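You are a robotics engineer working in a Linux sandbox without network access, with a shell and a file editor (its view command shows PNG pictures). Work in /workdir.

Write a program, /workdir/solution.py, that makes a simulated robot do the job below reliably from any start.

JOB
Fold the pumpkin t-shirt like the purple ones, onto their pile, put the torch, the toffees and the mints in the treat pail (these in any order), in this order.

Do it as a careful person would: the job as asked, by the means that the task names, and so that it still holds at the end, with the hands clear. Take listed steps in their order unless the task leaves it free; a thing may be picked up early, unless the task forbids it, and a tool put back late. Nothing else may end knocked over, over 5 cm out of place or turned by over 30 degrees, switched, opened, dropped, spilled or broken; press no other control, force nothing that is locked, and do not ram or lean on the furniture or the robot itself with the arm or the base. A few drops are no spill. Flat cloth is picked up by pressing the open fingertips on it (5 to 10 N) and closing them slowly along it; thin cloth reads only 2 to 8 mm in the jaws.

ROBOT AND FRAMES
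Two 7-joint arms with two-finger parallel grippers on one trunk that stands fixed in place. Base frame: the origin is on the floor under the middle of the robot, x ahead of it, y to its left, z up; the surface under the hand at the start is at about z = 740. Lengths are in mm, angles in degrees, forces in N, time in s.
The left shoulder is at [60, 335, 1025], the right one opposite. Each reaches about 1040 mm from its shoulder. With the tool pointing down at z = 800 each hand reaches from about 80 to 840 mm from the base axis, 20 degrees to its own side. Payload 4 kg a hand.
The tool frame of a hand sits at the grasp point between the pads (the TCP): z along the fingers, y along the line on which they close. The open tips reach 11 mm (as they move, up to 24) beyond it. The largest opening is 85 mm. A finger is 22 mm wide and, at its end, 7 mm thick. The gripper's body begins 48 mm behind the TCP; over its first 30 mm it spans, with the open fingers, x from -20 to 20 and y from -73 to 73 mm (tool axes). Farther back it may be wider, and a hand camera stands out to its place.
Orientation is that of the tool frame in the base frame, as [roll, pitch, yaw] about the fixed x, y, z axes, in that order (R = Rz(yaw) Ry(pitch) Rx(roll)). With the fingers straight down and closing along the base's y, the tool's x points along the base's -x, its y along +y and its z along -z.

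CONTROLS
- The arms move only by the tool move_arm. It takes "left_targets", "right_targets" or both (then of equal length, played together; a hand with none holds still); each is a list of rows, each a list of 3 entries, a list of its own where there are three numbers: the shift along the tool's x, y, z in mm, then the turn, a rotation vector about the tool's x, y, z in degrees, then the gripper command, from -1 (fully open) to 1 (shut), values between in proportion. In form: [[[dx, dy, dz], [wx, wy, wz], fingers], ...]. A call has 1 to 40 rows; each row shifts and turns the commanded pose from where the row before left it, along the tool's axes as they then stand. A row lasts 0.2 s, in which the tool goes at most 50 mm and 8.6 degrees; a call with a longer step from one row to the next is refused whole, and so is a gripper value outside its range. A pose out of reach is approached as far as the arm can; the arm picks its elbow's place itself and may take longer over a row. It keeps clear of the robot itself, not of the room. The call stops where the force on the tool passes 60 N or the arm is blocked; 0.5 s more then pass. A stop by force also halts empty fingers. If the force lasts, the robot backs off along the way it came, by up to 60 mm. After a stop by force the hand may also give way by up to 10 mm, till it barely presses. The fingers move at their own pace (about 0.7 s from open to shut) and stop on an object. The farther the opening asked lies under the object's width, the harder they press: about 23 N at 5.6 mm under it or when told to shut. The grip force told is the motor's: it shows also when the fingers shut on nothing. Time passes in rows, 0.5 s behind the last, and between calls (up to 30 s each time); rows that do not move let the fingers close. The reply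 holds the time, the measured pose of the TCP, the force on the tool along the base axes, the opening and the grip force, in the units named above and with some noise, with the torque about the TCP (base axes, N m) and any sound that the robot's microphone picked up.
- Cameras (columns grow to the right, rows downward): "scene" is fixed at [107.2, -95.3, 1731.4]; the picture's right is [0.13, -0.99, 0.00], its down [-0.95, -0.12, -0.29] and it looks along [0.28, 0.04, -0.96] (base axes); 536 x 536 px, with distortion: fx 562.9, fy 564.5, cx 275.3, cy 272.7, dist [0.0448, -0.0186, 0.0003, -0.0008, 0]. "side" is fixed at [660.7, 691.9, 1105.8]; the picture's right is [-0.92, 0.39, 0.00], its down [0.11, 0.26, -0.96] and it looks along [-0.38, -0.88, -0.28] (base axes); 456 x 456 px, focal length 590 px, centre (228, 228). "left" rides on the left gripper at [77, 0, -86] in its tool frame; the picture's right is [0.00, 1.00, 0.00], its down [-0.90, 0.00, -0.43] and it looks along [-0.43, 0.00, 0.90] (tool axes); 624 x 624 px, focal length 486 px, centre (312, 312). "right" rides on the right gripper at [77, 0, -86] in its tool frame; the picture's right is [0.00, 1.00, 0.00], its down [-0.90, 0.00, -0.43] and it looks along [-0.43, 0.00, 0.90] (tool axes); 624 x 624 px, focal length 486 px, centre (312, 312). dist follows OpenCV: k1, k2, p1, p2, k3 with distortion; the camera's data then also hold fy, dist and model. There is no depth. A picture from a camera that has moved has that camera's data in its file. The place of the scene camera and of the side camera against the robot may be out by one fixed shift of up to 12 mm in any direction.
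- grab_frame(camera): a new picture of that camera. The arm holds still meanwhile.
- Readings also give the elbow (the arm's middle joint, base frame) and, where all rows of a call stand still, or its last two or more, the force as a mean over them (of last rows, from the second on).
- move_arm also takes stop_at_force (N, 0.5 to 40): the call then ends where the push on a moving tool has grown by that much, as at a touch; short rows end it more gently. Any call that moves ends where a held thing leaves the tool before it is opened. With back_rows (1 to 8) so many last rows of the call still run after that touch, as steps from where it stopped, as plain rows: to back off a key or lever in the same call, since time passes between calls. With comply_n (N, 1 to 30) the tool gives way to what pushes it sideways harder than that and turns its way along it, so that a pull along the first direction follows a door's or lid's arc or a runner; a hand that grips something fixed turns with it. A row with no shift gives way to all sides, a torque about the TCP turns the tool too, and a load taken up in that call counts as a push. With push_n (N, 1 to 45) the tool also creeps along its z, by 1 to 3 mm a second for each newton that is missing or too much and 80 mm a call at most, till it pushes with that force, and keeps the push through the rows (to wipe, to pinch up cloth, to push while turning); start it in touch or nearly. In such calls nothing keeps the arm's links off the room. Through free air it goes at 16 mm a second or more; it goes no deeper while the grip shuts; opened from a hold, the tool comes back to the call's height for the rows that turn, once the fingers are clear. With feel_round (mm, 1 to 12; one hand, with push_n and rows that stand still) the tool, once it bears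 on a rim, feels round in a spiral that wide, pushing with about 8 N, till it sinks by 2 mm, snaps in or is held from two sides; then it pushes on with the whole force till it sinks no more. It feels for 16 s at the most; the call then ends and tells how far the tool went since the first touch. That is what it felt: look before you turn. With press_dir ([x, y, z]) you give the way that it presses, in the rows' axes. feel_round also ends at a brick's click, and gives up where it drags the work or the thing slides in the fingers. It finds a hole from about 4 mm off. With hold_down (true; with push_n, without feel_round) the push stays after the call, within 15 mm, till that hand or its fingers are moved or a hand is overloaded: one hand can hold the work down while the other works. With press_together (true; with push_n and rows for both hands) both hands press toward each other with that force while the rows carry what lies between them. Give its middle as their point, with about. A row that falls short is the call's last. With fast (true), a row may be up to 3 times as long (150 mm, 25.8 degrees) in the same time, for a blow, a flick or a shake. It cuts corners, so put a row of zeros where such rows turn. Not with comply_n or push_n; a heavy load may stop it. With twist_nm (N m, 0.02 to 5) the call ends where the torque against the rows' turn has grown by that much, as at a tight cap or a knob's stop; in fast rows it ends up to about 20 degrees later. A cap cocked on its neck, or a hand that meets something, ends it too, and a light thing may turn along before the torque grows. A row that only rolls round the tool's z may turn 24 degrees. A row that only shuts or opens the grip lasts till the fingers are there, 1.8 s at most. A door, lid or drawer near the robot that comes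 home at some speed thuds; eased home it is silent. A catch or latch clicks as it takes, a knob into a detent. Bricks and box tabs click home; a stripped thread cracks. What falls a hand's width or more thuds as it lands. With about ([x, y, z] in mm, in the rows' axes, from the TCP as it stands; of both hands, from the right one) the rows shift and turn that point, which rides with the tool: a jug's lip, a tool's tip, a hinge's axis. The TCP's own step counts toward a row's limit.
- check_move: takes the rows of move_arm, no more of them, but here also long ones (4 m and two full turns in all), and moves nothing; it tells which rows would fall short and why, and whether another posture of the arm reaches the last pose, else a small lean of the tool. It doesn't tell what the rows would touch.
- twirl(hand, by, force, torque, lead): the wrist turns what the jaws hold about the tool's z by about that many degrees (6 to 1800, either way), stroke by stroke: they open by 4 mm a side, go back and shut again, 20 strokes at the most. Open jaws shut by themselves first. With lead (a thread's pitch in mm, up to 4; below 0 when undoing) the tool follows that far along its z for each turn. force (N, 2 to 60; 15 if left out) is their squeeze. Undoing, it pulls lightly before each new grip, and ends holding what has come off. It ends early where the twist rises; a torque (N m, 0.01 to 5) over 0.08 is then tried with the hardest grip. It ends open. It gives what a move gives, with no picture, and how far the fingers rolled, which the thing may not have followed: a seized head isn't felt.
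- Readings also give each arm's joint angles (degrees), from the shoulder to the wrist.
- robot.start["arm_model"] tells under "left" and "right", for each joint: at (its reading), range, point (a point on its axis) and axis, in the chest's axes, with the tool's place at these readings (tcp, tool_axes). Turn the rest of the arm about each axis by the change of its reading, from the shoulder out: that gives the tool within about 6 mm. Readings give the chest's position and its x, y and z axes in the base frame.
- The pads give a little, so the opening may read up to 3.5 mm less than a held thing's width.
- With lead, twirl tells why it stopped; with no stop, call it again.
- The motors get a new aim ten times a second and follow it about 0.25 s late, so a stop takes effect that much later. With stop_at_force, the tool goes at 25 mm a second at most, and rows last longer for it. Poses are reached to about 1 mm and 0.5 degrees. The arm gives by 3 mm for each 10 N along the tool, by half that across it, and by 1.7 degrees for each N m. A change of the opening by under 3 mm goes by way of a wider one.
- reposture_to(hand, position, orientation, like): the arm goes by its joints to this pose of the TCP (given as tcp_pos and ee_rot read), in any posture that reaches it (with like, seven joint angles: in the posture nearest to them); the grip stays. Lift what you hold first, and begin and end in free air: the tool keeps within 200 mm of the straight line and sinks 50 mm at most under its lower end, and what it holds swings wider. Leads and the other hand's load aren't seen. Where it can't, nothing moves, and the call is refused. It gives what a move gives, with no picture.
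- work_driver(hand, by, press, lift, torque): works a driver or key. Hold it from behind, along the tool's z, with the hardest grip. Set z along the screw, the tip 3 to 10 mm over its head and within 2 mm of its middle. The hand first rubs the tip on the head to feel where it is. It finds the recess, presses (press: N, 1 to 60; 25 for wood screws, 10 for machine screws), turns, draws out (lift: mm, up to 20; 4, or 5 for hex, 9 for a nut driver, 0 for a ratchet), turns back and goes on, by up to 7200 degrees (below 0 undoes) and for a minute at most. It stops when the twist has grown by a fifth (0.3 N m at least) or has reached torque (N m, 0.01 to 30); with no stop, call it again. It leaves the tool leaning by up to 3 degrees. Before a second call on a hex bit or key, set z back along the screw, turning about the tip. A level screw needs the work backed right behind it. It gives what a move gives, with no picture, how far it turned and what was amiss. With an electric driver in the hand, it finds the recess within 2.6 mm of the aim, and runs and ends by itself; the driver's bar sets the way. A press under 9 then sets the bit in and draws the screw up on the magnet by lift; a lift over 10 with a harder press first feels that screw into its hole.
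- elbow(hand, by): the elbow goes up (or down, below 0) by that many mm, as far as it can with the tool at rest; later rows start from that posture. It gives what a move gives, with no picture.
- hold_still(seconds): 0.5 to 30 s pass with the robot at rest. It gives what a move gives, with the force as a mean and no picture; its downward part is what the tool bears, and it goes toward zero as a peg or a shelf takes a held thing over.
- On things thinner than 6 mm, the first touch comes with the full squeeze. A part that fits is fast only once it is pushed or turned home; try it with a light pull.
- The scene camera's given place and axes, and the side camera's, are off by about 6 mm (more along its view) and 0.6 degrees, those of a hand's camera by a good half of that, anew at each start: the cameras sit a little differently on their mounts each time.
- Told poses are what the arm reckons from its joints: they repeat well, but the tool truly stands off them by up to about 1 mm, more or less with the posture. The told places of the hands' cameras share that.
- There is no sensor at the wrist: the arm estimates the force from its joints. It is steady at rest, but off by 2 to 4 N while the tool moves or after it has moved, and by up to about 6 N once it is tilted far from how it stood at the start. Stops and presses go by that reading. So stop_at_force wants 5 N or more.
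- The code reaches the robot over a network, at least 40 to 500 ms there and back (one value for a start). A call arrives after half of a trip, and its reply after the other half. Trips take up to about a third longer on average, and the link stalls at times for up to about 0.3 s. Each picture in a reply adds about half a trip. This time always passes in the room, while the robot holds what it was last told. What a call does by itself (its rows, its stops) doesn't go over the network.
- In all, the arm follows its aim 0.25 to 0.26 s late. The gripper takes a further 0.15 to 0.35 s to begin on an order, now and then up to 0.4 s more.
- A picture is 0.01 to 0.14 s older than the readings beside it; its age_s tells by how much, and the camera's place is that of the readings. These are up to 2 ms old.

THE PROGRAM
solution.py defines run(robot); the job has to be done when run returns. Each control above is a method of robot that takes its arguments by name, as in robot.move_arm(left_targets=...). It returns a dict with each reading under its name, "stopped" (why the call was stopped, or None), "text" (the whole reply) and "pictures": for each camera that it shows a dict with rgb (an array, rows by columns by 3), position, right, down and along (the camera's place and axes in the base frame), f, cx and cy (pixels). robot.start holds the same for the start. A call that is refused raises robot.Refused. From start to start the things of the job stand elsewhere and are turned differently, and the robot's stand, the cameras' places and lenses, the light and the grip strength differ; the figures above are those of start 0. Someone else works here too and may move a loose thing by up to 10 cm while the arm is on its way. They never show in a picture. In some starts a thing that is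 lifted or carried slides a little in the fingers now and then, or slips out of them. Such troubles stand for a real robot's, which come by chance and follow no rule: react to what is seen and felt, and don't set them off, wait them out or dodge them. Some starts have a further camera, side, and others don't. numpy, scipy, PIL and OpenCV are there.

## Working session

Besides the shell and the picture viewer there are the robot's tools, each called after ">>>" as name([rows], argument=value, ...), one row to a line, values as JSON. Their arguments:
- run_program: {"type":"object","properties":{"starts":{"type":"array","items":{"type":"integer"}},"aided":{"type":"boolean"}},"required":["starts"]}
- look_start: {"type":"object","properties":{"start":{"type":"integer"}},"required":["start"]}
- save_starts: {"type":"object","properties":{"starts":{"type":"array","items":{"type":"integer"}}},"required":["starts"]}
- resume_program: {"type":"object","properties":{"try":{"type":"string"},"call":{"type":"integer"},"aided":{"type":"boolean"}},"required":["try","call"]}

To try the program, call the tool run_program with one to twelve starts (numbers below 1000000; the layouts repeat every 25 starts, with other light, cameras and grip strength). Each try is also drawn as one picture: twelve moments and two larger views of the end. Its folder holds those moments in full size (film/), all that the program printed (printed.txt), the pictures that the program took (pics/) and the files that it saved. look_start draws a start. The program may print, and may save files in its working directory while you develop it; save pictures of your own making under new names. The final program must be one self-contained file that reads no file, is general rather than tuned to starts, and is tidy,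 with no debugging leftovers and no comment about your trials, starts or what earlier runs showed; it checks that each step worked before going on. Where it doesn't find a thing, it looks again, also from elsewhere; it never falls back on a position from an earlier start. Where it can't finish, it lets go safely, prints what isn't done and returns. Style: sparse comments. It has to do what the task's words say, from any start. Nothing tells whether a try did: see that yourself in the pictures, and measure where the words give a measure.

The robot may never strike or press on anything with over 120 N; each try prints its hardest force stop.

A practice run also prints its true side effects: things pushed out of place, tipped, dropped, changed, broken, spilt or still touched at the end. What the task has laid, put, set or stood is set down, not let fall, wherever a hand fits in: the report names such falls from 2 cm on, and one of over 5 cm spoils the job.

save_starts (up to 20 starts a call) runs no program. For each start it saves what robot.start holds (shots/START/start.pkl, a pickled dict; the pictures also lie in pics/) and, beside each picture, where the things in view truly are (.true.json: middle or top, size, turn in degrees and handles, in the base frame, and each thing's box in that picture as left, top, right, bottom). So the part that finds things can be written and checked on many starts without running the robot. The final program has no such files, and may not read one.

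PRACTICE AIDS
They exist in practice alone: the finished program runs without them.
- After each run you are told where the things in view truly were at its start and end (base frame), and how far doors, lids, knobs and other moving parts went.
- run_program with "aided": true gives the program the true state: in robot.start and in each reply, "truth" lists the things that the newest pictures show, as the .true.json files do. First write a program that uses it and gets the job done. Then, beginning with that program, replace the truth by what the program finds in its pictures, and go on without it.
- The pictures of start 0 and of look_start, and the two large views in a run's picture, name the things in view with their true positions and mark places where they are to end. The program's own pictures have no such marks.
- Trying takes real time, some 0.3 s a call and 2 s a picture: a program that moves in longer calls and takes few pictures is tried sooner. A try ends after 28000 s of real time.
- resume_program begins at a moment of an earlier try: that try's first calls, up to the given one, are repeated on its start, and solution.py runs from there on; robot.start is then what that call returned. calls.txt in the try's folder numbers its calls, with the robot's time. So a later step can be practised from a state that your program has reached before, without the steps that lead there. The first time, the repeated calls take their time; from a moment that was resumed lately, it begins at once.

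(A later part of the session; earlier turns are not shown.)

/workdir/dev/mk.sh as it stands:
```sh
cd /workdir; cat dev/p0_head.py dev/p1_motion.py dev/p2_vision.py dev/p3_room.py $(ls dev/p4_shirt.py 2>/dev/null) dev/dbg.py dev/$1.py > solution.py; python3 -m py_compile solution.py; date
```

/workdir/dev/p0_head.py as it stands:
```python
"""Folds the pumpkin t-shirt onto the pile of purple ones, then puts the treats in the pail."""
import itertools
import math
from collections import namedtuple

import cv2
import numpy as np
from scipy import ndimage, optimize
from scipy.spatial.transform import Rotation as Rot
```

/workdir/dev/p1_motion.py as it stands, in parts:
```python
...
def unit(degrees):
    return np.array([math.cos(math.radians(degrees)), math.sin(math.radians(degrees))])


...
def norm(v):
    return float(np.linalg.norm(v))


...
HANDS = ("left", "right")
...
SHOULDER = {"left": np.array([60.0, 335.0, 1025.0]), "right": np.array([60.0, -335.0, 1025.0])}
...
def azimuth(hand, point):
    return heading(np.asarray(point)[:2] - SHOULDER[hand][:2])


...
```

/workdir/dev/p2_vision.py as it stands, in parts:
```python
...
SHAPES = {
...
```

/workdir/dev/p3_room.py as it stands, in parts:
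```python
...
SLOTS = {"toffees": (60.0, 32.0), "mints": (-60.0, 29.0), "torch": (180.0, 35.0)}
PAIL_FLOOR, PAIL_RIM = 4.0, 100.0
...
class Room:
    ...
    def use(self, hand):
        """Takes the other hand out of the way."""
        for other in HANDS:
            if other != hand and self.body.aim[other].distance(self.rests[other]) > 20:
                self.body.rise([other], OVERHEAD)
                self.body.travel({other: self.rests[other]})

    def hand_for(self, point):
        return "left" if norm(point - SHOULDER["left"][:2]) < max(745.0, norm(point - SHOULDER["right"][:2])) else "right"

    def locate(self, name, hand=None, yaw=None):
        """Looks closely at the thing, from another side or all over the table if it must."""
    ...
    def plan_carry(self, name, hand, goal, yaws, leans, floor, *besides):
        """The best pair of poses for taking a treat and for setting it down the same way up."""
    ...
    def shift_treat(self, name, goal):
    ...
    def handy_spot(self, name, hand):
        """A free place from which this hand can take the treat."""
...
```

```bash
cd /workdir/dev; cat p2_vision.py
```

```text
# ---------------------------------------------------------------- pictures

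def project(pic, points):
    d = np.asarray(points, float) - pic["position"]
    depth = np.maximum(d @ pic["along"], 1e-3)
    x, y = d @ pic["right"] / depth, d @ pic["down"] / depth
    if pic.get("dist") is not None:
        k1, k2, _, _, k3 = pic["dist"]
        r2 = np.minimum(x * x + y * y, 1.0)
        gain = 1 + r2 * (k1 + r2 * (k2 + r2 * k3))
        x, y = x * gain, y * gain
    return np.stack([pic["f"] * x + pic["cx"], pic.get("fy", pic["f"]) * y + pic["cy"]], -1)


def on_level(pic, pixels, z):
    """Where the rays through these pixels meet the level z."""
    pixels = np.asarray(pixels, float).reshape(-1, 1, 2)
    lens = np.array([[pic["f"], 0, pic["cx"]], [0, pic.get("fy", pic["f"]), pic["cy"]], [0, 0, 1]], float)
    dist = pic.get("dist")
    flat = cv2.undistortPoints(pixels, lens, None if dist is None else np.asarray(dist, float))[:, 0]
    rays = flat[:, :1] * pic["right"] + flat[:, 1:] * pic["down"] + pic["along"]
    return (pic["position"] + rays * ((z - pic["position"][2]) / np.minimum(rays[:, 2:], -1e-3)))[:, :2]


# An open fingertip in its hand's camera: its edges in pixels from its inner corner, and that corner in mm.
FINGER_EDGES = np.array([((-28, -0.5), (-5, -0.5)), ((1.5, 8), (9.5, 50)), ((6, 78), (-6, 108))])
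FINGER_CORNER = np.array([42.6, 19.4, 116.5])


def fingertips(pic):
    """A list with the pixels of the two fingertips' corners, empty unless both are plain to see."""
    rgb = cv2.GaussianBlur(np.sqrt(pic["rgb"].astype(np.float32)), (0, 0), 1.0)
    found = []
    for side in (-1, 1):
        edges = FINGER_EDGES * [-side, 1]
        points = np.vstack([np.linspace(a, b, 10) for a, b in edges])
        across = np.repeat([unit(heading(b - a) + 90) for a, b in edges], 10, axis=0)
        usual = vec(pic["cx"], pic["cy"]) + FINGER_CORNER[:2] * [side, 1] * pic["f"] / FINGER_CORNER[2]
        corners = usual + np.mgrid[-36:36:0.5, -36:36:0.5].reshape(2, -1).T
        inner, outer = (cv2.remap(rgb, (corners[:, None] + points + k * across).astype(np.float32), None, cv2.INTER_LINEAR)
                        for k in (1.5, -1.5))
        contrast = np.sqrt(np.linalg.norm(inner - outer, axis=-1)).mean(1)
        if contrast.max() < 1.5:
            return []
        found.append(corners[contrast.argmax()])
    return [found] if abs(found[0][1] - found[1][1]) < 7 else []


def remounted(pic, tips):
    """Corrects a hand camera's place by where it sees its own fingertips."""
    c, s = unit(heading(tips[1] - tips[0]))
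    right, down = c * pic["right"] - s * pic["down"], s * pic["right"] + c * pic["down"]
    u, v = tips.mean(0) - (pic["cx"], pic["cy"])
    seen = (u * right + v * down + pic["f"] * pic["along"]) * 2 * FINGER_CORNER[0] / norm(tips[1] - tips[0])
    usual = FINGER_CORNER[1] * pic["down"] + FINGER_CORNER[2] * pic["along"]
    return {**pic, "right": right, "down": down, "position": pic["position"] + usual - seen}


def morph(mask, operation, size):
    return cv2.morphologyEx(mask.astype(np.uint8), operation, np.ones((size, size), np.uint8)) > 0


def colours(pic):
    """Masks of the picture by colour, judged against the wood so that the light cancels out."""
    if "masks" not in pic:
        rgb = cv2.GaussianBlur(pic["rgb"].astype(np.float32), (0, 0), 0.8)
        red, green, blue = np.moveaxis(np.log(rgb + 4), -1, 0)
        a, b, lit = red - green, green - blue, rgb.max(-1)
        woody = (a > 0.04) & (a < 0.37) & (b > 0.2) & (b < 0.55) & (lit > 70) & (lit < 250)
        a0, b0, lit0 = (np.median(v[woody]) for v in (a, b, lit)) if woody.mean() > 0.01 else (0.22, 0.36, 190)
        a, b = a - a0, b - b0
        masks = {
            "wood": (a > -0.24) & (a < 0.1) & (abs(b) < 0.2) & (lit > 50),
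            "shirt": (a - 0.1 * b > 0.11) & (b > -0.18) & (b > a - 0.4) & (b < a + 0.4) & (lit > 45),
            "print": (lit < 0.68 * lit0) & (a < 0.15) & (b < -0.05) & (b > -0.5),
            "pile": (b < -0.55) & (a > -0.12) & (lit > 35),
            "pail": (a < -0.3) & (b > 0.1) & (lit > 20),
            "torch": (b > 0.5) & (a > -0.24) & (a < 0.15) & (lit > 60),
            "toffees": (a < -0.28) & (b < -0.56) & (lit > 40),
            "mints": (a > 0.17) & (b < a - 0.44) & (b > -0.5) & (b < 0.25) & (lit > 50),
        }
        pic["masks"] = {name: morph(m, cv2.MORPH_OPEN, 2 if name in ("mints", "toffees") else 3) for name, m in masks.items()}
    return pic["masks"]


def blobs(mask, least=30):
    """The connected patches of a mask, largest first."""
    count, labels, stats, _ = cv2.connectedComponentsWithStats(mask.astype(np.uint8))
    order = sorted(range(1, count), key=lambda i: -stats[i, cv2.CC_STAT_AREA])
    return [labels == i for i in order[:3] if stats[i, cv2.CC_STAT_AREA] >= least]


def contour(mask):
    found, _ = cv2.findContours(mask.astype(np.uint8), cv2.RETR_EXTERNAL, cv2.CHAIN_APPROX_NONE)
    return max(found, key=cv2.contourArea)[:, 0].astype(float)


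def from_above(pics, name, centre, z, half=340):
    """A mask laid out on the level z at 1 mm a cell; of two pictures, each gives its own side."""
    x, y = np.meshgrid(centre[0] + np.arange(-half, half), centre[1] + np.arange(-half, half))
    grid = np.stack([x, y, np.full_like(x, z)], -1)
    layers = [cv2.remap(colours(pic)[name].astype(np.float32), project(pic, grid).astype(np.float32), None,
                        cv2.INTER_LINEAR) > 0.5 for pic in pics]
    return np.where(y > centre[1], layers[0], layers[-1])


Cloth = namedtuple("Cloth", "outline area printed")


def cloth_in(pics, centre, z, half=340):
    """The shirt's outline and area, and how much of its print shows."""
    orange, dark = (from_above(pics, name, centre, z, half) for name in ("shirt", "print"))
    patches = blobs(morph(orange, cv2.MORPH_CLOSE, 5), 4000)
    if not patches:
        return None
    shirt = ndimage.binary_fill_holes(patches[0] | (dark & morph(patches[0], cv2.MORPH_CLOSE, 45)))
    shirt = blobs(morph(shirt, cv2.MORPH_OPEN, 3))[0]
    return Cloth(contour(shirt) + centre[:2] - half, shirt.sum(), (dark & morph(shirt, cv2.MORPH_ERODE, 9)).sum())


def rings(*parts):
    return np.array([vec(r * unit(a), z) for r, z in parts for a in range(0, 360, 10)])


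def rolled(points, radius):
    """A round shape laid on its side, with its axis along x."""
    return points[:, ::-1] + (-points[:, 2].max() / 2, 0, radius)


def brick(*size):
    return np.array(list(itertools.product((-0.5, 0.5), (-0.5, 0.5), (0, 1)))) * size


# A grip: the width between the pads, the fingertips' height, the hand's yaw on the thing (None: any), its place along it.
Grip = namedtuple("Grip", "width z yaw along", defaults=(None, 0.0))
Shape = namedtuple("Shape", "points grips turns", defaults=((), (0,)))
TIN, TORCH, HALF_TURN = rings((24, 0), (24, 30)), rings((20, 0), (20, 22), (14.5, 85)), (0, 45, 90, 135)
SHAPES = {
    "toffees": [Shape(TIN, [Grip(48, 14)]), Shape(rolled(TIN, 24), [Grip(30, 18, 90)], HALF_TURN)],
    "mints": [Shape(brick(55, 36, 24), [Grip(55, 10, 90), Grip(36, 10, 0)], HALF_TURN),
              Shape(brick(55, 24, 36), [Grip(55, 18, 90), Grip(24, 18, 0)], HALF_TURN),
              Shape(brick(36, 24, 55), [Grip(36, 34, 90), Grip(24, 34, 0)], HALF_TURN)],
    "torch": [Shape(TORCH, [Grip(29, 64)]), Shape(rolled(TORCH, 20), [Grip(40, 8, 0, -33)], range(0, 360, 60))],
    "pail": [Shape(rings((65, 0), (75, 100)))],
    "pile": [Shape(brick(222, 184, 38))],
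}
WAYS = np.array([unit(a) for a in range(0, 360, 15)])


class Thing(namedtuple("Thing", "place turn shape trust")):
    """trust: 0 for a glimpse, 1 from a fixed camera, 2 from a hand's."""

    @property
    def radius(self):
        return np.linalg.norm(self.shape.points[:, :2], axis=1).max()

    @property
    def height(self):
        return self.shape.points[:, 2].max()


def find(pic, name):
    """Fits the thing's shapes to those parts of its silhouette that stand free."""
    masks = colours(pic)
    ground = np.pad(np.any([m for key, m in masks.items() if key != "print"], 0), 8)
    for patch in blobs(morph(masks[name], cv2.MORPH_CLOSE, 9)):
        edge = contour(patch)
        usual = SHAPES[name][0]
        middle = on_level(pic, edge.mean(0), TABLE + usual.points[:, 2].mean())[0]
        scale = norm(pic["position"] - vec(middle, TABLE)) / pic["f"]
        share = patch.sum() * scale ** 2 / np.prod(np.ptp(usual.points[:, :2], axis=0))
        if not (0.2 < share < 6 and 150 < middle[0] < 1200):
            continue
        extent = edge @ WAYS.T
        u, v = np.round(edge[extent.argmax(0)] + 6 * WAYS).astype(int).T + 8
        free = ground[v, u]
        if free.sum() < 10:
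            return Thing(middle, 0.0, usual, 0)

        def misfit(q, shape):
            points = Rot.from_euler("z", q[2], degrees=True).apply(shape.points) + vec(q[:2], TABLE)
            gaps = (project(pic, points) @ WAYS.T).max(0) - extent.max(0) - q[3]
            return vec(gaps[free], q[3] - 1.0)

        shapes = SHAPES[name] if pic["hand"] and free.sum() >= 18 and scale < 0.9 else [usual]
        fits = [(optimize.least_squares(misfit, vec(middle, turn, 1), loss="soft_l1", args=(shape,), max_nfev=25), shape)
                for shape in shapes for turn in shape.turns]
        best, shape = min(fits, key=lambda f: f[0].cost * (1 if f[1] is usual else 2.5))
        sound = np.percentile(abs(best.fun), 80) * scale < (9.0 if name == "pile" else 3.5)
        return Thing(best.x[:2] if sound else middle, best.x[2], shape, sound * (1 + pic["hand"]))
    return None
```

```bash
cd /workdir/dev; cat p3_room.py; cat dbg.py; cat e12.py
```

```text
# ---------------------------------------------------------------- treats and pail

TREATS = ("toffees", "mints", "torch")
# Where each treat stands in the pail: its direction, taken from the arm's, and its distance from the middle.
SLOTS = {"toffees": (60.0, 32.0), "mints": (-60.0, 29.0), "torch": (180.0, 35.0)}
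PAIL_FLOOR, PAIL_RIM = 4.0, 100.0
WORK_HALF_WIDTH = 285.0
OVERHEAD = TABLE + 170.0


class Room:
    """Knows where the things stand, and moves the rigid ones."""

    def __init__(self, body):
        self.body = body
        self.things = {}
        self.heap = self.table = self.pail_home = None
        self.rests = {h: look_pose(h, (580, SIDE[h] * 640), 560, 0, 3) for h in HANDS}

    def notice(self, pic):
        for name in SHAPES:
            seen, known = find(pic, name), self.things.get(name)
            if seen and (not known or seen.trust >= max(known.trust, 1)):
                self.things[name] = seen
        return pic

    def survey(self):
        body, pics = self.body, []
        self.things = {}
        body.rise(HANDS, OVERHEAD + 60)
        inward = {h: look_pose(h, (560, SIDE[h] * 270), 560, -SIDE[h] * 90, 5) for h in HANDS}
        for hand in HANDS:
            body.settle(hand, inward[hand])
        for views in (inward, self.rests):
            body.travel(views)
            pics += [self.notice(body.picture(hand)) for hand in HANDS]
        wood = [on_level(pic, contour(patch), TABLE) for pic in pics for patch in blobs(colours(pic)["wood"], 40000)[:1]]
        if not wood:
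            raise Failed("the table is not in view")
        self.table = cv2.convexHull(np.vstack(wood).astype(np.float32))
        pics.append(self.notice(body.picture("scene")))
        heaps = [on_level(pic, contour(patch), TABLE + 30) for pic in pics for patch in blobs(colours(pic)["shirt"], 1500)[:1]]
        if heaps:
            widest = max(heaps, key=lambda outline: cv2.contourArea(outline.astype(np.float32)))
            self.heap = (widest.min(0) + widest.max(0)) / 2

    def on_table(self, point):
        """How far the point lies inside the table's edge."""
        return cv2.pointPolygonTest(self.table, (float(point[0]), float(point[1])), True)

    def use(self, hand):
        """Takes the other hand out of the way."""
        for other in HANDS:
            if other != hand and self.body.aim[other].distance(self.rests[other]) > 20:
                self.body.rise([other], OVERHEAD)
                self.body.travel({other: self.rests[other]})

    def hand_for(self, point):
        return "left" if norm(point - SHOULDER["left"][:2]) < max(745.0, norm(point - SHOULDER["right"][:2])) else "right"

    def locate(self, name, hand=None, yaw=None):
        """Looks closely at the thing, from another side or all over the table if it must."""
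        height = {"pile": 440.0, "pail": 380.0}.get(name, 300.0)
        for turn, higher in ((0, 0), (0, 0), (50, 120), (0, 0), (-50, 60), (0, 0)):
            if name not in self.things:
                self.survey()
                continue
            place = self.things[name].place
            eye = hand or self.hand_for(place)
            self.use(eye)
            self.body.rise([eye], OVERHEAD)
            view = azimuth(eye, place) if yaw is None else yaw
            self.body.travel({eye: look_pose(eye, place, height + higher, view + turn)})
            pic = self.body.picture(eye)
            seen = find(self.notice(pic), name)
            if seen:
                self.things[name] = seen
                if seen.trust and norm(seen.place - place) < 70:
                    return seen
            elif higher:
                del self.things[name]
        raise Failed(f"the {name} cannot be found")

    def obstacles(self, *besides):
        found = [(t.place, t.radius, t.height) for n, t in self.things.items() if n not in besides]
        return found + ([(self.heap, 100.0, 110.0)] if self.heap is not None else [])

    def crowding(self, p, *besides):
        """A cost that grows as fingers, knuckles, wrist or camera come near other things."""
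        parts = [(0, 0, p.gap / 2 + 4, 12), (45, 0, p.gap / 2 + 16, 20), (80, 0, 50, 22), (115, 0, 0, 48), (110, 77, 0, 22)]
        room, rot = 15.0, p.rot()
        for (back, x, y, size), side in itertools.product(parts, (1, -1)):
            part = p.tip + rot.apply([x, side * y, -back])
            for place, radius, height in self.obstacles(*besides):
                if part[2] - 0.6 * size < TABLE + height:
                    room = min(room, norm(part[:2] - place) - radius - size)
        return 4.0 * (15.0 - room)

    def passing_height(self, start, end, width, *besides):
        """How high a thing must be lifted to get past all others."""
        return max([12.0] + [height + 20.0 for place, radius, height in self.obstacles(*besides)
                             if off_segment(place, start, end) < radius + max(width, 85.0 if height > 60 else 45.0)])

    def grasps(self, name, hand, leans):
        thing = self.things[name]
        for rank, grip in enumerate(thing.shape.grips):
            spot = thing.place + grip.along * unit(thing.turn)
            way = azimuth(hand, spot)
            turns = range(-105, 106, 15) if grip.yaw is None else [wrap(thing.turn + grip.yaw + k - way) for k in (0, 180)]
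            for turn, lean in itertools.product(turns, leans):
                p = pose(vec(spot, TABLE + grip.z), way + turn, unit(way + turn) * lean, min(grip.width + 28.0, OPEN))
                if reaches(hand, p) and reaches(hand, p.moved(0, 0, 60)):
                    yield 25 * rank + 0.1 * abs(turn) + 0.5 * abs(lean) + self.crowding(p, name), grip, p, lean

    def plan_carry(self, name, hand, goal, yaws, leans, floor, *besides):
        """The best pair of poses for taking a treat and for setting it down the same way up."""
        thing, plans = self.things[name], []
        for cost, grip, take, lean in sorted(self.grasps(name, hand, leans), key=lambda g: g[0])[:40]:
            for yaw in yaws:
                offset = Frame(goal, yaw).world(Frame(thing.place, take.yaw).local(take.tip[:2]))
                put = pose(vec(offset, take.tip[2] + floor), yaw, unit(yaw) * lean, grip.width + 10.0)
                if reaches(hand, put) and reaches(hand, put.moved(0, 0, 60)):
                    plans.append((cost + 0.1 * abs(yaw - take.yaw) + self.crowding(put, name, *besides), grip, take, put))
        return min(plans, key=lambda plan: plan[0])[1:] if plans else None

    def still_there(self, name, hand, p):
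        """Brings the open hand over its grasp and takes a last look."""
        thing = self.things[name]
        self.body.travel({hand: within_reach(hand, p.but(tip=vec(p.tip[:2], max(OVERHEAD, p.tip[2] + 110)), gap=OPEN))})
        seen = find(self.body.picture(hand), name)
        moved = not seen or norm(seen.place - thing.place) > (8.0 if seen.trust else 0.8 * thing.radius + 12.0)
        if moved and seen:
            self.things[name] = seen
        return not moved

    def take(self, name, hand, grip, p):
        body = self.body
        if not self.still_there(name, hand, p):
            return False
        body.move({hand: p.opened(p.gap).moved(0, 0, self.things[name].height - grip.z + 14)})
        if body.move({hand: p.opened(p.gap)}, stop_at_force=12.0):
            body.move({hand: p.opened(grip.width).but(gap=0.0), "rows": 5})
            if abs(body.gap(hand) - grip.width) < 7.0:
                return True
        self.let_go(hand, p.gap)
        return False

    def let_go(self, hand, gap):
        here = self.body.aim[hand].but(gap=gap)
        self.body.move({hand: here, "rows": 4}, {hand: here.but(tip=here.tip - 30 * here.axis())})
        self.body.rise([hand], OVERHEAD)

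    def set_down(self, hand, p):
        """Lowers the held thing until it stands."""
        for _ in range(2):
            self.body.move({hand: p.but(gap=0.0).moved(0, 0, -2)}, stop_at_force=7.0)
            if self.body.aim[hand].tip[2] < p.tip[2] + 10:
                break
        self.let_go(hand, p.gap)

    def bring(self, hand, width, *poses):
        """Carries the held treat through these poses; says whether it is still in the fingers."""
        self.body.move(*({hand: within_reach(hand, p.but(gap=0.0))} for p in poses), step=40.0)
        if abs(self.body.gap(hand) - width) < 9.0:
            return True
        self.let_go(hand, OPEN)
        return False

    def shift_treat(self, name, goal):
        for _ in range(4):
            start = self.locate(name).place
            hand = self.hand_for(start)
            yaws = azimuth(hand, goal) + np.arange(-105, 106, 15)
            plan = self.plan_carry(name, hand, goal, yaws, (0, -12, 12, 24, 34), 0.0)
            if not plan:
                break
            grip, take, put = plan
            self.use(hand)
            lift = self.passing_height(start, goal, 0.0, name) + 0.4 * norm(take.lean)
            if self.take(name, hand, grip, take) and self.bring(hand, grip.width, take.moved(0, 0, lift), put.moved(0, 0, lift),
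                                                                put.moved(0, 0, 12)):
                self.set_down(hand, put)
                self.things[name] = self.things[name]._replace(place=goal)
                return
        raise Failed(f"the {name} cannot be moved aside")

    def shift_pail(self, goal):
        """Carries the pail by its rim, just clear of the table and without turning it."""
        body, hand = self.body, "left"
        for _ in range(5):
            start = self.locate("pail", hand).place
            if norm(start - goal) < 15:
                return
            way, plans = azimuth(hand, (start + goal) / 2), []
            for turn, side, lean in itertools.product(range(-90, 91, 15), (1, -1), (0, 10, 20, 30, 40)):
                out = unit(way + turn + side * 90)
                ends = [pose(vec(at + 73 * out, TABLE + PAIL_RIM - 28), way + turn, unit(way + turn) * lean - 5.5 * out, 40.0)
                        for at in (start, goal)]
                if all(reaches(hand, ends[0].toward(ends[1], t).moved(0, 0, z)) for t in (0, 0.5, 1) for z in (0, 40)):
                    plans.append((0.1 * abs(turn) + lean + sum(self.crowding(p, "pail") for p in ends), *ends))
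            if not plans:
                break
            _, take, put = min(plans, key=lambda plan: plan[0])
            if not self.still_there("pail", hand, take):
                continue
            body.move({hand: take.moved(0, 0, 45)})
            if body.move({hand: take}, stop_at_force=10.0):
                lift = self.passing_height(start, goal, 85.0, "pail", "pile") if self.heap is None else 12.0
                shut = [p.but(gap=0.0).moved(0, 0, z) for p, z in ((take, lift), (put, lift), (put, 1.0))]
                body.move({hand: take.but(gap=0.0), "rows": 4})
                if body.move(*({hand: p, "rows": 2} for p in shut), step=25.0):
                    self.things["pail"] = self.things["pail"]._replace(place=goal)
            self.let_go(hand, take.gap)
        raise Failed("the pail cannot be moved")

    def free_spots(self, name, limit, taken):
        """Places for the thing to the left of `limit`, nearest first; `taken` lists strips to keep off."""
        thing = self.things[name]
        grid = np.mgrid[240:860:15, limit + thing.radius + 12:limit + 330:15].reshape(2, -1).T
        spots = [p for p in grid if 370 < norm(p - SHOULDER["left"][:2]) < 800 and self.on_table(p) > min(thing.radius + 15, 78)
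                 and all(off_segment(p, a, b) > radius + thing.radius + 42 for a, b, radius in taken)]
        return sorted(spots, key=lambda p: norm(p - thing.place))

    def parking(self, middle):
        """Where to move what stands in the way of folding at y = middle; None if there is no room."""
        limit = max(middle + WORK_HALF_WIDTH, -np.inf if self.heap is None else self.heap[1] + 230)
        in_way = [n for n in TREATS + ("pail",) if self.things[n].place[1] - self.things[n].radius < limit]
        pail = self.things["pail"]
        for goal in self.free_spots("pail", limit, [])[:60:4] if "pail" in in_way else [pail.place]:
            moves = {}
            taken = [(pail.place, goal, pail.radius)] + [(self.things[n].place,) * 2 + (self.things[n].radius,) for n in TREATS]
            for name in TREATS:
                thing = self.things[name]
                if name in in_way or ("pail" in in_way and off_segment(thing.place, pail.place, goal) < 100 + thing.radius):
                    moves[name] = next(iter(self.free_spots(name, limit, taken)), None)
                    if moves[name] is None:
                        break
                    taken.append((moves[name], moves[name], thing.radius))
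            else:
                return {**moves, "pail": goal} if "pail" in in_way else moves
        return None

    def work_area(self):
        """The place for the collar: as near the robot's middle as the pile and the need for room allow."""
        for name in SHAPES:
            if name not in self.things or not self.things[name].trust:
                self.locate(name, "right" if name == "pile" else None)
        best, least = None, self.things["pile"].place[1] + 100 + WORK_HALF_WIDTH
        for middle in sorted(np.arange(max(least, -230.0), max(least + 40, 40.0), 25.0), key=abs):
            if best and abs(middle) > best[0]:
                break
            moves = self.parking(middle)
            if moves is not None:
                cost = abs(middle) + 20 * len(moves) + 60 * ("pail" in moves)
                best = min(best or (cost, middle), (cost, middle))
        if not best:
            raise Failed("there is no room to fold the shirt")
        front = next(x for x in range(150, 600, 2) if self.on_table((x, best[1])) > 0)
        return vec(max(front + 25.0, 345.0), best[1])

    def make_room(self, middle):
        for _ in range(3):
            moves = self.parking(middle)
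            if not moves:
                return
            for name, goal in moves.items():
                if name != "pail":
                    self.shift_treat(name, goal)
                    continue
                if self.pail_home is None:
                    self.pail_home = self.locate("pail", "left").place
                self.shift_pail(goal)

    def in_pail(self, name, hand):
        """Looks into the pail, and says whether the treat is in it."""
        self.things.pop(name, None)
        pail = self.locate("pail", hand)
        return name in self.things and norm(self.things[name].place - pail.place) < 62

    def pail_below(self, hand, width, over):
        """Where the pail stands, seen past the held treat; None if it is not seen or the treat is lost."""
        for higher in (0, 120):
            if not self.bring(hand, width, over.moved(0, 0, higher)):
                return None
            seen = find(self.body.picture(hand), "pail")
            if seen and seen.trust:
                self.things["pail"] = seen
                return seen.place
        return None

    def put_in_pail(self, name):
        for _ in range(5):
            pail = self.things["pail"].place
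            hand = self.hand_for(pail)
            turn, offset = SLOTS[name]
            way = azimuth(hand, pail) + turn
            thing = self.locate(name)
            if norm(thing.place - self.things["pail"].place) < 62:
                return
            if thing.height > 70:
                yaws, leans = azimuth(hand, pail) + np.arange(-60, 61, 30), (0, -12, 12, 22)
            else:
                way = way if name != "torch" else way - 180
                yaws, leans = [way], (16, 22, 28)
                offset = offset if name != "torch" else 0.0
            plan = self.plan_carry(name, hand, pail + offset * unit(way), yaws, leans, PAIL_FLOOR, *SHAPES)
            if not plan:
                self.shift_treat(name, self.handy_spot(name, hand))
                continue
            grip, take, put = plan
            self.use(hand)
            if not self.take(name, hand, grip, take):
                continue
            clear = PAIL_RIM + 30 + 0.3 * norm(take.lean)
            over = put.moved(0, 0, clear + 25)
            share = max(0.0, 1 - 190 / norm(put.tip - take.tip))
            before = take.but(tip=take.toward(put, share).tip)
            lift = self.passing_height(take.tip[:2], before.tip[:2], 0.0, name) + 0.4 * norm(take.lean)
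            if self.bring(hand, grip.width, take.moved(0, 0, lift), before.moved(0, 0, lift), before.moved(0, 0, clear)):
                now = self.pail_below(hand, grip.width, over)
                if now is not None:
                    put = put.moved(now - pail, 0)
                    if self.bring(hand, grip.width, put.moved(0, 0, clear), put.moved(0, 0, 42)):
                        self.set_down(hand, within_reach(hand, put))
                elif self.body.aim[hand].gap == 0 and self.bring(hand, grip.width, take.moved(0, 0, clear), take.moved(0, 0, 12)):
                    self.set_down(hand, take)
            if self.in_pail(name, hand):
                return
            self.things.setdefault(name, thing)
        raise Failed(f"the {name} did not get into the pail")

    def handy_spot(self, name, hand):
        """A free place from which this hand can take the treat."""
        wish = SHOULDER[hand][:2] + 540 * unit(azimuth(hand, self.things[name].place))
        spots = [p for p in wish + np.mgrid[-200:201:20, -200:201:20].reshape(2, -1).T if self.on_table(p) > 60
                 and all(norm(p - place) > radius + 95 for place, radius, _ in self.obstacles(name))]
        return min(spots, key=lambda p: norm(p - wish), default=self.things[name].place)


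import time, pickle, os, re
_LOG = open("log.txt", "w")
def note(*a):
    print(*a, file=_LOG, flush=True)
np.set_printoptions(suppress=True, precision=1, linewidth=220)
START = int(re.search(r"start(\d+)", os.getcwd()).group(1)) if re.search(r"start(\d+)", os.getcwd()) else -1
_T0 = time.time(); _N = [0]
def _wrap_robot(robot):
    class R:
        Refused = robot.Refused
        start = robot.start
        calls = 0
        def __getattr__(self, k):
            def call(**kw):
                R.calls += 1
                try:
                    r = getattr(robot, k)(**kw)
                except robot.Refused as e:
                    note("  REFUSED", k, str(e)[:200]); raise
                if k == "grab_frame": R.truth = r.get("truth")
                return r
            return call
    return R()
def _who():
    import sys
    f, names = sys._getframe(2), []
    while f and len(names) < 3:
        if f.f_code.co_name[0] not in "_<" and f.f_code.co_name != "run": names.append(f.f_code.co_name)
        f = f.f_back
    return "<".join(names)
def log(b, tag, hands):
    s = b.state
    out = []
    for h in hands:
        m = b.measured(h, b.aim[h])
        out.append(f"{h[0]}:{np.round(m.tip).astype(int).tolist()} y{m.yaw:.0f} l{np.round(m.lean).astype(int).tolist()} F{s[h+'_wrist_force']} g{s[h+'_finger_gap']} j{np.round(s[h+'_joint angles']).astype(int).tolist()}".replace(", ", ","))
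    extra = [l for l in s["text"].split("\n") if "out of reach" in l or "stopped" in l or "sound" in l or "clear" in l or "meet" in l]
    note(f"#{b.robot.calls} [{s['clock']:.1f} {time.time()-_T0:.0f}s] {tag}", *out, *["!! " + e[:200] for e in extra], "STOP " + str(s["stopped"])[:150] if s["stopped"] else "")
_init = Body.__init__
def _linit(self, robot): _init(self, _wrap_robot(robot))
Body.__init__ = _linit
_picture = Body.picture
def _saved(self, camera):
    p = _picture(self, camera)
    _N[0] += 1
    with open(f"v{_N[0]:03d}_{camera}.pkl", "wb") as f:
        pickle.dump({"pic": p, "s": {"truth": self.robot.truth}, "who": _who()}, f)
    note(f"#{self.robot.calls} pic {_N[0]} {camera} {_who()}")
    return p
Body.picture = _saved
_move = Body.move
def _logged(self, *a, **k):
    r = _move(self, *a, **k)
    log(self, _who() + ("" if r else " SHORT"), [h for h in HANDS if any(h in leg for leg in a)])
    return r
Body.move = _logged
_settle = Body.settle
def _lsettle(self, hand, p):
    _settle(self, hand, p)
    log(self, "settle<" + _who(), [hand])
Body.settle = _lsettle
_find = find
def find(pic, name):
    t = _find(pic, name)
    if t and _who().startswith(("locate", "still", "pail_below")): note("   find", name, t.place, round(t.turn), [s is t.shape for s in SHAPES[name]].index(True), t.trust)
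    return t

def run(robot):
    body = Body(robot)
    room = Room(body)
    room.survey()
    note({n: (t.place, t.trust) for n, t in room.things.items()}, room.heap)
    area = room.work_area()
    note("area", area, room.parking(area[1]))
    room.make_room(area[1])
    room.use("right"); room.use("left")
    body.picture("scene")
    if room.pail_home is not None:
        room.shift_pail(room.pail_home)
    for name in TREATS:
        room.put_in_pail(name)
    room.use("right"); room.use("left")
```

```bash
cd /workdir/dev; cat ecommon.py; cat e10.py; grep -n "def pinch_pose" -A32 old_p1.py
```

```text
import os, re
START = int(re.search(r"start(\d+)", os.getcwd()).group(1)) if re.search(r"start(\d+)", os.getcwd()) else -1
def pinch(b, at, opening=35.0, press=2.0, hover=60):
    b.move({h: within_reach(h, p.moved(0, 0, 130)).but(gap=opening) for h, p in at.items()})
    over = {h: p.but(gap=opening).moved(0, 0, hover) for h, p in at.items()}
    near = {h: p.but(gap=opening).moved(0, 0, 8) for h, p in at.items()}
    g = lambda gap: {h: p.but(gap=gap).moved(0, 0, -press + tip_reach(gap) - TIP) for h, p in at.items()}
    return b.move(over, near, {**g(opening), "rows": 2}, g(0), g(0))
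def release(b, hands=HANDS, gap=30.0, up=80, back=0):
    away = lambda p: p.but(tip=p.tip - back * p.rot().apply(UP), gap=gap)
    return b.move({h: b.aim[h].but(gap=gap) for h in hands}, {h: away(b.aim[h]) for h in hands},
                  {h: within_reach(h, away(b.aim[h]).moved(0, 0, up)) for h in hands})
def view_pose(hand, target, height, yaw=0.0, least=24.0, row=9.0):
    for tilt in np.arange(least, 70, 2.0):
        lean = unit(yaw) * tilt
        p = pose((0, 0, 0), yaw, lean, 85)
        cam = p.tcp() + p.rot().apply([77, 0, -86])
        ahead = height * math.tan(math.radians(tilt - 25.5 + row))
        p = p.but(tip=vec(vec(target[:2]) - unit(yaw) * ahead, 740 + height) - cam)
        if slack(hand, p) > 10:
            return p
PARK = {"left": pose((480, 420, 1000), 0, (10, 0), 40), "right": pose((480, -520, 1000), 0, (10, 0), 40)}
def overview(b, x, y, height=520, z=742):
    b.move({"left": PARK["left"], "right": view_pose("right", (x, y), height) or view_pose("right", (x, y), height, least=10)})
    pic = b.picture("right")
    return on_level(pic, contour(shirt_mask(pic)), z)
def stage1(b, yc, x0, Brel=(78, -84), back=100, opening=40):
    t = truth(b); c = vec(t["centre"][:2]); oc = np.array(t["own_corners"])
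    th = heading(oc[3] - oc[2]) - 121.6
    loc = lambda x, y: c + x * unit(th) + y * unit(th + 90)
    for h in HANDS:
        b.settle(h, PARK[h])
    at = {"left": pinch_pose("left", vec(loc(-49, 89), 742.5), th - 44, 20),
          "right": pinch_pose("right", vec(loc(*Brel), 741), th)}
    pinch(b, at, opening=opening)
    both = lambda x, half, z, lean: {h: within_reach(h, pose((x, yc + SIDE[h] * half, z), 0, (lean, 0))) for h in HANDS}
    H = 195
    b.move({h: b.aim[h].moved(0, 0, 80) for h in HANDS}, both(x0 + 200, H + 10, 1090, 30), both(x0 + 120, H, 1070, 30),
           both(x0 + 400, H, 840, 20), both(x0 + 400 - back, H, 750, 10), step=45)
    release(b)

class Frame(namedtuple("Frame", "origin angle")):
    def axes(self):
        return np.array([unit(self.angle), unit(self.angle + 90)])
    def local(self, points):
        return (np.asarray(points, float) - self.origin) @ self.axes().T
    def world(self, *point):
        return self.origin + vec(*point) @ self.axes()

def furthest(points, angle):
    return points[np.argmax(points @ unit(angle))]

def flat_frame(outline):
    """Frame of a spread shirt: origin at the collar's top, first axis toward the hem."""
    frame = Frame(outline.mean(0), 0.0)
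    for _ in range(3):
        o = frame.local(outline)
        end = o[:, 0].max()
        body = o[(o[:, 0] > end - 190) & (o[:, 0] < end - 45)]
        middle = (body[:, 1].max() + body[:, 1].min()) / 2
        sides = [np.polyfit(*body[s * (body[:, 1] - middle) > 0].T, 1) for s in (1, -1)]
        slope, offset = np.mean(sides, 0)
        frame = Frame(frame.world(0, offset), frame.angle + math.degrees(math.atan(slope)))
    o = frame.local(outline)
    peaks = [furthest(o[abs(o[:, 1] - s * 52) < 30], 180) for s in (1, -1)]
    top = np.mean(peaks, 0)
    hem = np.mean([furthest(o, s * 45) for s in (1, -1)], 0)
    note("flat: width", abs(sides[0][1] - sides[1][1]), "top", top, "hem", hem, "peaks", peaks)
    return Frame(frame.world(top), frame.angle + heading(hem - top))


def stage2(b, o, yc, x0, w=128, narrow=None):
    neck = vec(truth(b)["neck"][:2])
    at = {}
    for h in HANDS:
        near = o[abs(o[:, 1] - (neck[1] + SIDE[h] * w)) < 3]
        p = near[np.argmax(near[:, 0])] - vec(5, 0)
        at[h] = pinch_pose(h, vec(p, 742.5), -SIDE[h] * 75, 25)
    pinch(b, at, opening=35)
    both = lambda x, z, lean, w=w - 1, inward=20: {h: within_reach(h, pose((x, yc + SIDE[h] * w, z), -SIDE[h] * 80, (lean, -SIDE[h] * inward)), 0) for h in HANDS}
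    b.move({h: b.aim[h].moved(0, 0, 80) for h in HANDS}, both(x0 + 490, 1160, 40))
    if narrow:
        b.move(both(x0 + 460, 1130, 38), both(x0 + 190, 870, 15), both(x0 + 100, 780, 5, narrow, 26), both(x0 + 85, 760, 2, narrow, 26), both(x0 + 65, 752, 0), step=45)
    else:
        b.move(both(x0 + 460, 1130, 38), both(x0 + 140, 800, 5), both(x0 + 65, 752, 0), step=45)
    release(b)

def untuck(b, frame, outline, mode):
    o = frame.local(outline)
    o = o[o[:, 0] < 200]
    spots = {}
    for h in HANDS:
        s = SIDE[h]
        if s * furthest(o, s * 110)[1] < 222:
            a = 135 if mode < 2 else 105
            spots[h] = furthest(o, s * a) - unit(s * a) * 4
    note("untuck", spots)
    if not spots:
        return False
    at = {h: pinch_pose(h, vec(frame.world(p), 742.0), frame.angle + SIDE[h] * 90) for h, p in spots.items()}
    pinch(b, at, 30)
    go = lambda ds, dt, z: {h: within_reach(h, at[h].but(tip=vec(frame.world(p + vec(ds, SIDE[h] * dt)), z))) for h, p in spots.items()}
    legs = [[go(0, -15, 820), go(-5, -60, 760)],
            [go(0, -15, 820), go(-5, -60, 762), go(0, 0, 756)],
            [go(0, -10, 815), go(-5, 15, 790)]][mode]
    b.move(*legs, step=30)
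    release(b, list(spots), gap=30)
    return True

def pull_sleeves(b, frame, outline):
    o = frame.local(outline)
    o = o[o[:, 0] < 200]
    spots = {h: furthest(o, SIDE[h] * 105) - unit(SIDE[h] * 105) * 6 for h in HANDS}
    note("pull", spots)
    at = {h: pinch_pose(h, vec(frame.world(p), 742.0), frame.angle + SIDE[h] * 90) for h, p in spots.items()}
    pinch(b, at, 30)
    goal = {h: p + np.clip(vec(100, SIDE[h] * 236) - p, -45, 45) for h, p in spots.items()}
    go = lambda k, z: {h: within_reach(h, at[h].but(tip=vec(frame.world(p + k * (goal[h] - p)), z))) for h, p in spots.items()}
    b.move(go(0.2, 765), go(1, 752), step=25)
    release(b, gap=30)

def fold_side(b, frame, outline, side, hem=99.0, top=110.0, inset=4.0, tilt=45.0, opening=30.0, arc=0.6):
    o = frame.local(outline)
    far, near = ("left", "right") if side > 0 else ("right", "left")
    out = frame.angle + side * 90
    spots = {far: furthest(o[abs(o[:, 0] - o[:, 0].max() + 30) < 3], side * 90), near: furthest(o[o[:, 0] < 200], side * 112)}
    note("fold", side, spots)
    at = {h: pinch_pose(h, vec(frame.world(p - vec(0, side * inset)), 742.0), out) for h, p in spots.items()}
    pinch(b, at, opening)
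    legs = []
    for angle in (30, 60, 90, 120, 150, 180):
        leg = {}
        for h, (s, t) in spots.items():
            half = hem if h == far else top
            d = abs(t) - 8 - half
            c, n = unit(angle)
            tip = vec(frame.world(s, side * (half + d * c)), 744 + arc * d * n + 14 * min(angle / 90, 1))
            leg[h] = within_reach(h, at[h].but(tip=tip, lean=at[h].lean * (1 - angle / 180) + unit(out) * tilt * angle / 180))
        legs.append(leg)
    b.move(*legs, step=30)
    release(b, gap=28.0, back=25)

def fold_half(b, frame, outline, over=14.0, inset=6, margin=14):
    o = frame.local(outline)
    end = o[:, 0].max()
    span = lambda a, z: [furthest(o[(o[:, 0] > a) & (o[:, 0] < z)], s * 90)[1] for s in (1, -1)]
    top, hem = span(0, 45), span(end - 60, end)
    shift = np.mean(hem) - np.mean(top)
    length = (end + over) / 2
    spots = {h: furthest(o[(abs(o[:, 1] - t) < 3)], 180) + vec(inset, 0) for h, t in zip(HANDS, (top[0] - margin, top[1] + margin))}
    note("half", spots)
    note("spans", top, hem, end)
    at = {h: pinch_pose(h, vec(frame.world(p), 744.5), frame.angle - SIDE[h] * 100, 27) for h, p in spots.items()}
    pinch(b, at)
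    legs = []
    for angle in (20, 45, 70, 95, 120, 145, 165, 180):
        leg = {}
        for h, (s, t) in spots.items():
            d = length - s
            c, n = unit(angle)
            tip = vec(frame.world(length - d * c - 15 * angle / 180, t + shift * angle / 180), 746 + 0.75 * d * n + 16 * min(angle / 90, 1))
            leg[h] = within_reach(h, at[h].but(tip=tip), frame.angle)
        legs.append(leg)
    b.move(*legs, step=40)
    release(b, gap=26.0, back=25)

def box_of(outline):
    (cx, cy), (a, c), angle = cv2.minAreaRect(outline.astype(np.float32))
    f = Frame(vec(cx, cy), wrap(angle, 90))
    return f, np.ptp(f.local(outline), axis=0)

def transfer(b, outline, pile, mode):
    f, size = box_of(outline)
    note("packet", f, size)
    h = "right"
    L, W = size
    if mode in (0, 1):
        yaw = 90
        at = pinch_pose(h, vec(f.world(-L / 2 + 12, 0), 748.0), f.angle + yaw)
        pinch(b, {h: at}, 48)
        P = lambda s, z, lean: {h: within_reach(h, pose(vec(pile.world(s, 0), z), pile.angle + yaw, unit(pile.angle) * lean), pile.angle)}
        if mode == 0:
            b.move({h: at.but(tip=vec(f.world(-L / 2 + 40, 0), 850))}, {h: within_reach(h, at.but(tip=vec(f.world(L / 2 - 40, 0), 1030)))}, P(L / 2 + 15, 1030, 0), step=35)
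            b.picture("side")
            b.move(P(L / 2 + 5, 782 + L - 20, 0), P(-L / 2 + 60, 830, 15), P(-L / 2 + 18, 797, 20), step=30)
        else:
            b.move({h: at.moved(0, 0, 60)}, {h: within_reach(h, at.but(tip=vec(f.world(L / 2 + 30, -80), 900)))}, P(L / 2 + 90, 900, 0), step=35)
            b.picture("side")
            b.move(P(L / 2, 850, 10), P(-L / 2 + 60, 815, 20), P(-L / 2 + 18, 797, 20), step=30)
    else:
        at = pinch_pose(h, vec(f.world(0, -W / 2 + 10), 746.0), f.angle)
        pinch(b, {h: at}, 48)
        P = lambda t, z, lean: {h: within_reach(h, pose(vec(pile.world(0, t), z), pile.angle, unit(pile.angle + 90) * lean))}
        b.move({h: at.moved(0, 0, 60)}, P(W / 2 + 40, 850, 20), P(W / 2 - 40, 850, 25), step=30)
        b.picture("side")
        b.move(P(-W / 2 + 60, 820, 30), P(-W / 2 + 16, 797, 30), step=30)
    release(b, [h], gap=40.0, back=25)
MODE = 0
def shot(b):
    b.picture("side" if "side" in b.robot.start["pictures"] or True else "scene")
def run(robot):
    b = Body(robot)
    b.aim = {h: b.measured(h, pose((0, 0, 0), 0, gap=b.gap(h))) for h in HANDS}
    pic = b.picture("right")
    note([(t["name"], t.get("centre") or t.get("middle")) for t in b.state["truth"]])
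    o = on_level(pic, contour(shirt_mask(pic)), 755)
    f, (L, W) = box_of(o)
    note("packet", f, L, W)
    pile = Frame(vec(505, -435), -3.0)
    h = "right"
    if MODE == 0:
        at = pinch_pose(h, vec(f.world(-L / 2 + 12, 0), 743.0), f.angle + 90)
        pinch(b, {h: at}, 55)
        P = lambda s, z, lean: {h: within_reach(h, pose(vec(pile.world(s, 0), z), pile.angle + 90, unit(pile.angle) * lean), pile.angle)}
        b.move({h: at.but(tip=vec(f.world(-L / 2 + 40, 0), 850))}, {h: within_reach(h, at.but(tip=vec(f.world(L / 2 - 40, 0), 1030)))}, P(L / 2 + 15, 1030, 0), step=35)
        b.move(P(L / 2 + 5, 782 + L - 20, 0), P(-L / 2 + 60, 830, 15), P(-L / 2 + 18, 797, 20), step=25)
    release(b, [h], gap=45.0, back=25)
    overview(b, 505, -435, 450)
94:def pinch_pose(hand, point, yaw=None, tilt=0.0):
95-    """A pose that puts both fingertips on the point: it leans only across the closing line."""
96-    yaw = azimuth(hand, point) if yaw is None else yaw
97-    return within_reach(hand, pose(point, yaw, unit(yaw) * tilt), yaw)
98-
99-
100-class Body:
101-    """The two arms, moved through absolute poses."""
102-
103-    def __init__(self, robot):
104-        self.robot = robot
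105-        self.state = robot.start
106-        self.aim = {}
107-        for hand in HANDS:
108-            roll = azimuth(hand, self.state[hand + "_tcp_pos"]) - SIDE[hand] * self.state[hand + "_joint angles"][6]
109-            gap = self.gap(hand)
110-            self.aim[hand] = self.measured(hand, pose((0, 0, 0), roll, gap=min(gap, 85.0) if gap > 15 else 0.0))
111-
112-    def gap(self, hand):
113-        return self.state[hand + "_finger_gap"]
114-
115-    def force(self, hand):
116-        return vec(self.state[hand + "_wrist_force"])
117-
118-    def measured(self, hand, like=None):
119-        like = like or self.aim[hand]
120-        rot = Rot.from_euler("xyz", self.state[hand + "_ee_rot"], degrees=True)
121-        axis = rot.apply(UP)
122-        lean = axis[:2] / max(norm(axis[:2]), 1e-9) * math.degrees(math.acos(np.clip(-axis[2], -1, 1)))
123-        upright = Rot.from_rotvec([-lean[1], lean[0], 0.0], degrees=True) * rot
124-        yaw = like.yaw + wrap(heading(upright.apply([1.0, 0.0, 0.0])) - like.yaw)
125-        return pose(vec(self.state[hand + "_tcp_pos"]) + TIP * axis, yaw, lean, like.gap)
126-
```

```bash
cd /workdir/dev; python3 - <<'EOF'
s=open('p3_room.py').read()
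s=s.replace('''    def hand_for(self, point):
        return "left" if norm(point - SHOULDER["left"][:2]) < max(745.0, norm(point - SHOULDER["right"][:2])) else "right"
''','''    def hands_for(self, point):
        """Both hands, the one that suits this place first."""
        return HANDS if norm(point - SHOULDER["left"][:2]) < max(745.0, norm(point - SHOULDER["right"][:2])) else HANDS[::-1]
''')
s=s.replace("eye = hand or self.hand_for(place)","eye = hand or self.hands_for(place)[0]")
s=s.replace('''            hand = self.hand_for(start)
            yaws = azimuth(hand, goal) + np.arange(-105, 106, 15)
            plan = self.plan_carry(name, hand, goal, yaws, (0, -12, 12, 24, 34), 0.0)
            if not plan:
                break
            grip, take, put = plan
''','''            plans = (self.plan_carry(name, hand, goal, azimuth(hand, goal) + np.arange(-105, 106, 15), (0, -12, 12, 24, 34), 0.0)
                     for hand in self.hands_for(start))
            plan = next(filter(None, plans), None)
            if not plan:
                break
            hand, grip, take, put = plan
''')
s=s.replace("grip, take, put))\n        return min(plans","hand, grip, take, put))\n        return min(plans")
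s=s.replace('''"""The best pair of poses for taking a treat and for setting it down the same way up."""''','''"""The best grip and poses for taking a treat and for setting it down the same way up."""''')
old=s[s.index("    def put_in_pail(self, name):"):s.index("            self.use(hand)\n            if not self.take(name, hand, grip, take):\n                continue")]
new='''    def plan_slot(self, name, hand):
        pail = self.things["pail"].place
        turn, offset = SLOTS[name]
        way = azimuth(hand, pail)
        if self.things[name].height > 70:
            yaws, leans = way + np.arange(-60, 61, 30), (0, -12, 12, 22)
        elif name == "torch":
            yaws, leans, offset = [way], (16, 22, 28), 0.0
        else:
            yaws, leans = [way + turn], (16, 22, 28)
        return self.plan_carry(name, hand, pail + offset * unit(way + turn), yaws, leans, PAIL_FLOOR, *SHAPES)

    def put_in_pail(self, name):
        for _ in range(5):
            thing = self.locate(name)
            pail = self.things["pail"].place
            if norm(thing.place - pail) < 62:
                return
            plan = self.plan_slot(name, self.hands_for(pail)[0])
            if not plan:
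                self.shift_treat(name, self.handy_spot(name, self.hands_for(pail)[0]))
                continue
            hand, grip, take, put = plan
'''
s=s.replace(old,new)
open('p3_room.py','w').write(s)
EOF
grep -n "hand_for" *.py | head; cat t_plan.py; sh mk.sh e12
```

```text
t_plan.py:25:            h=r.hand_for(r.things[n].place); p=r.plan_carry(n,h,g,azimuth(h,g)+np.arange(-105,106,15),(0,-12,12,24,34),0.)
t_plan.py:31:        pail=r.things['pail'].place; h=r.hand_for(pail); way=azimuth(h,pail)+SLOTS[n][0]
import sys,os,glob,pickle,json,time; os.chdir('/tmp'); sys.path.insert(0,'/workdir/dev')
exec(''.join(open(f'/workdir/dev/{n}.py').read() for n in ('p0_head','p1_motion','p2_vision','p3_room')))
np.set_printoptions(suppress=True, linewidth=200, precision=0)
PILE={0:(505,-684),1:(555,-585),2:(655,-635),3:(555,-235),4:(655,-535),5:(655,-835),6:(555,-335),7:(505,-584),8:(455,-435),9:(605,-585),10:(455,-635),11:(455,-735),20:(505,-435)}
for lay in range(25):
    T={}
    for j in glob.glob(f'/workdir/shots/{lay}/pics/*.true.json'):
        for t in json.load(open(j))['things']:
            if 'centre' in t and t['centre'][2]>750.5: T[t['name']]=t
    if 'treat pail' not in T or any(n not in T for n in TREATS): print(lay,'incomplete'); continue
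    heap=vec(T['pumpkin t-shirt']['centre'][:2])
    pile=vec(T['folded t-shirt']['centre'][:2]) if 'folded t-shirt' in T else vec(PILE.get(lay,heap+(0,-390)))
    r=Room(None); r.heap=heap
    r.things={n.split()[-1]:Thing(vec(T[n]['centre'][:2]),T[n]['yaw'],SHAPES[n.split()[-1]][0],2) for n in TREATS+('treat pail',)}
    r.things['pile']=Thing(pile,0,SHAPES['pile'][0],2)
    f,l=pile[0]-240,pile[1]+1085
    r.table=np.array([(f,l),(f,l-1530),(f+700,l-1530),(f+700,l)],np.float32)
    t0=time.time()
    try:
        a=r.work_area(); m=r.parking(a[1])
    except Failed as e: print(lay,e); continue
    print(lay,pile,a,{k:(r.things[k].place,v) for k,v in m.items()}.__repr__().replace('array','').replace('.',''),f'{time.time()-t0:.1f}s')
    for n,g in m.items():
        if n!='pail':
            h=r.hand_for(r.things[n].place); p=r.plan_carry(n,h,g,azimuth(h,g)+np.arange(-105,106,15),(0,-12,12,24,34),0.)
            if not p: print('   no carry',n,h)
            elif max(r.crowding(p[1],n),r.crowding(p[2],n))>50: print('   crowded',n,r.crowding(p[1],n),r.crowding(p[2],n))
            r.things[n]=r.things[n]._replace(place=g)
    r.heap=None
    for n in TREATS:
        pail=r.things['pail'].place; h=r.hand_for(pail); way=azimuth(h,pail)+SLOTS[n][0]
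        yaws,leans=(azimuth(h,pail)+np.arange(-60,61,30),(0,-12,12,22)) if n=='torch' else ([way],(16,22,28))
        p=r.plan_carry(n,h,pail+SLOTS[n][1]*unit(way),yaws,leans,4,*SHAPES)
        if not p: print('   no put',n,h)
        elif r.crowding(p[1],n)>50 or p[0].width==36: print('   put crowded',n,r.crowding(p[1],n),p[0].width)
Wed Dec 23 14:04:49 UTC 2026
```

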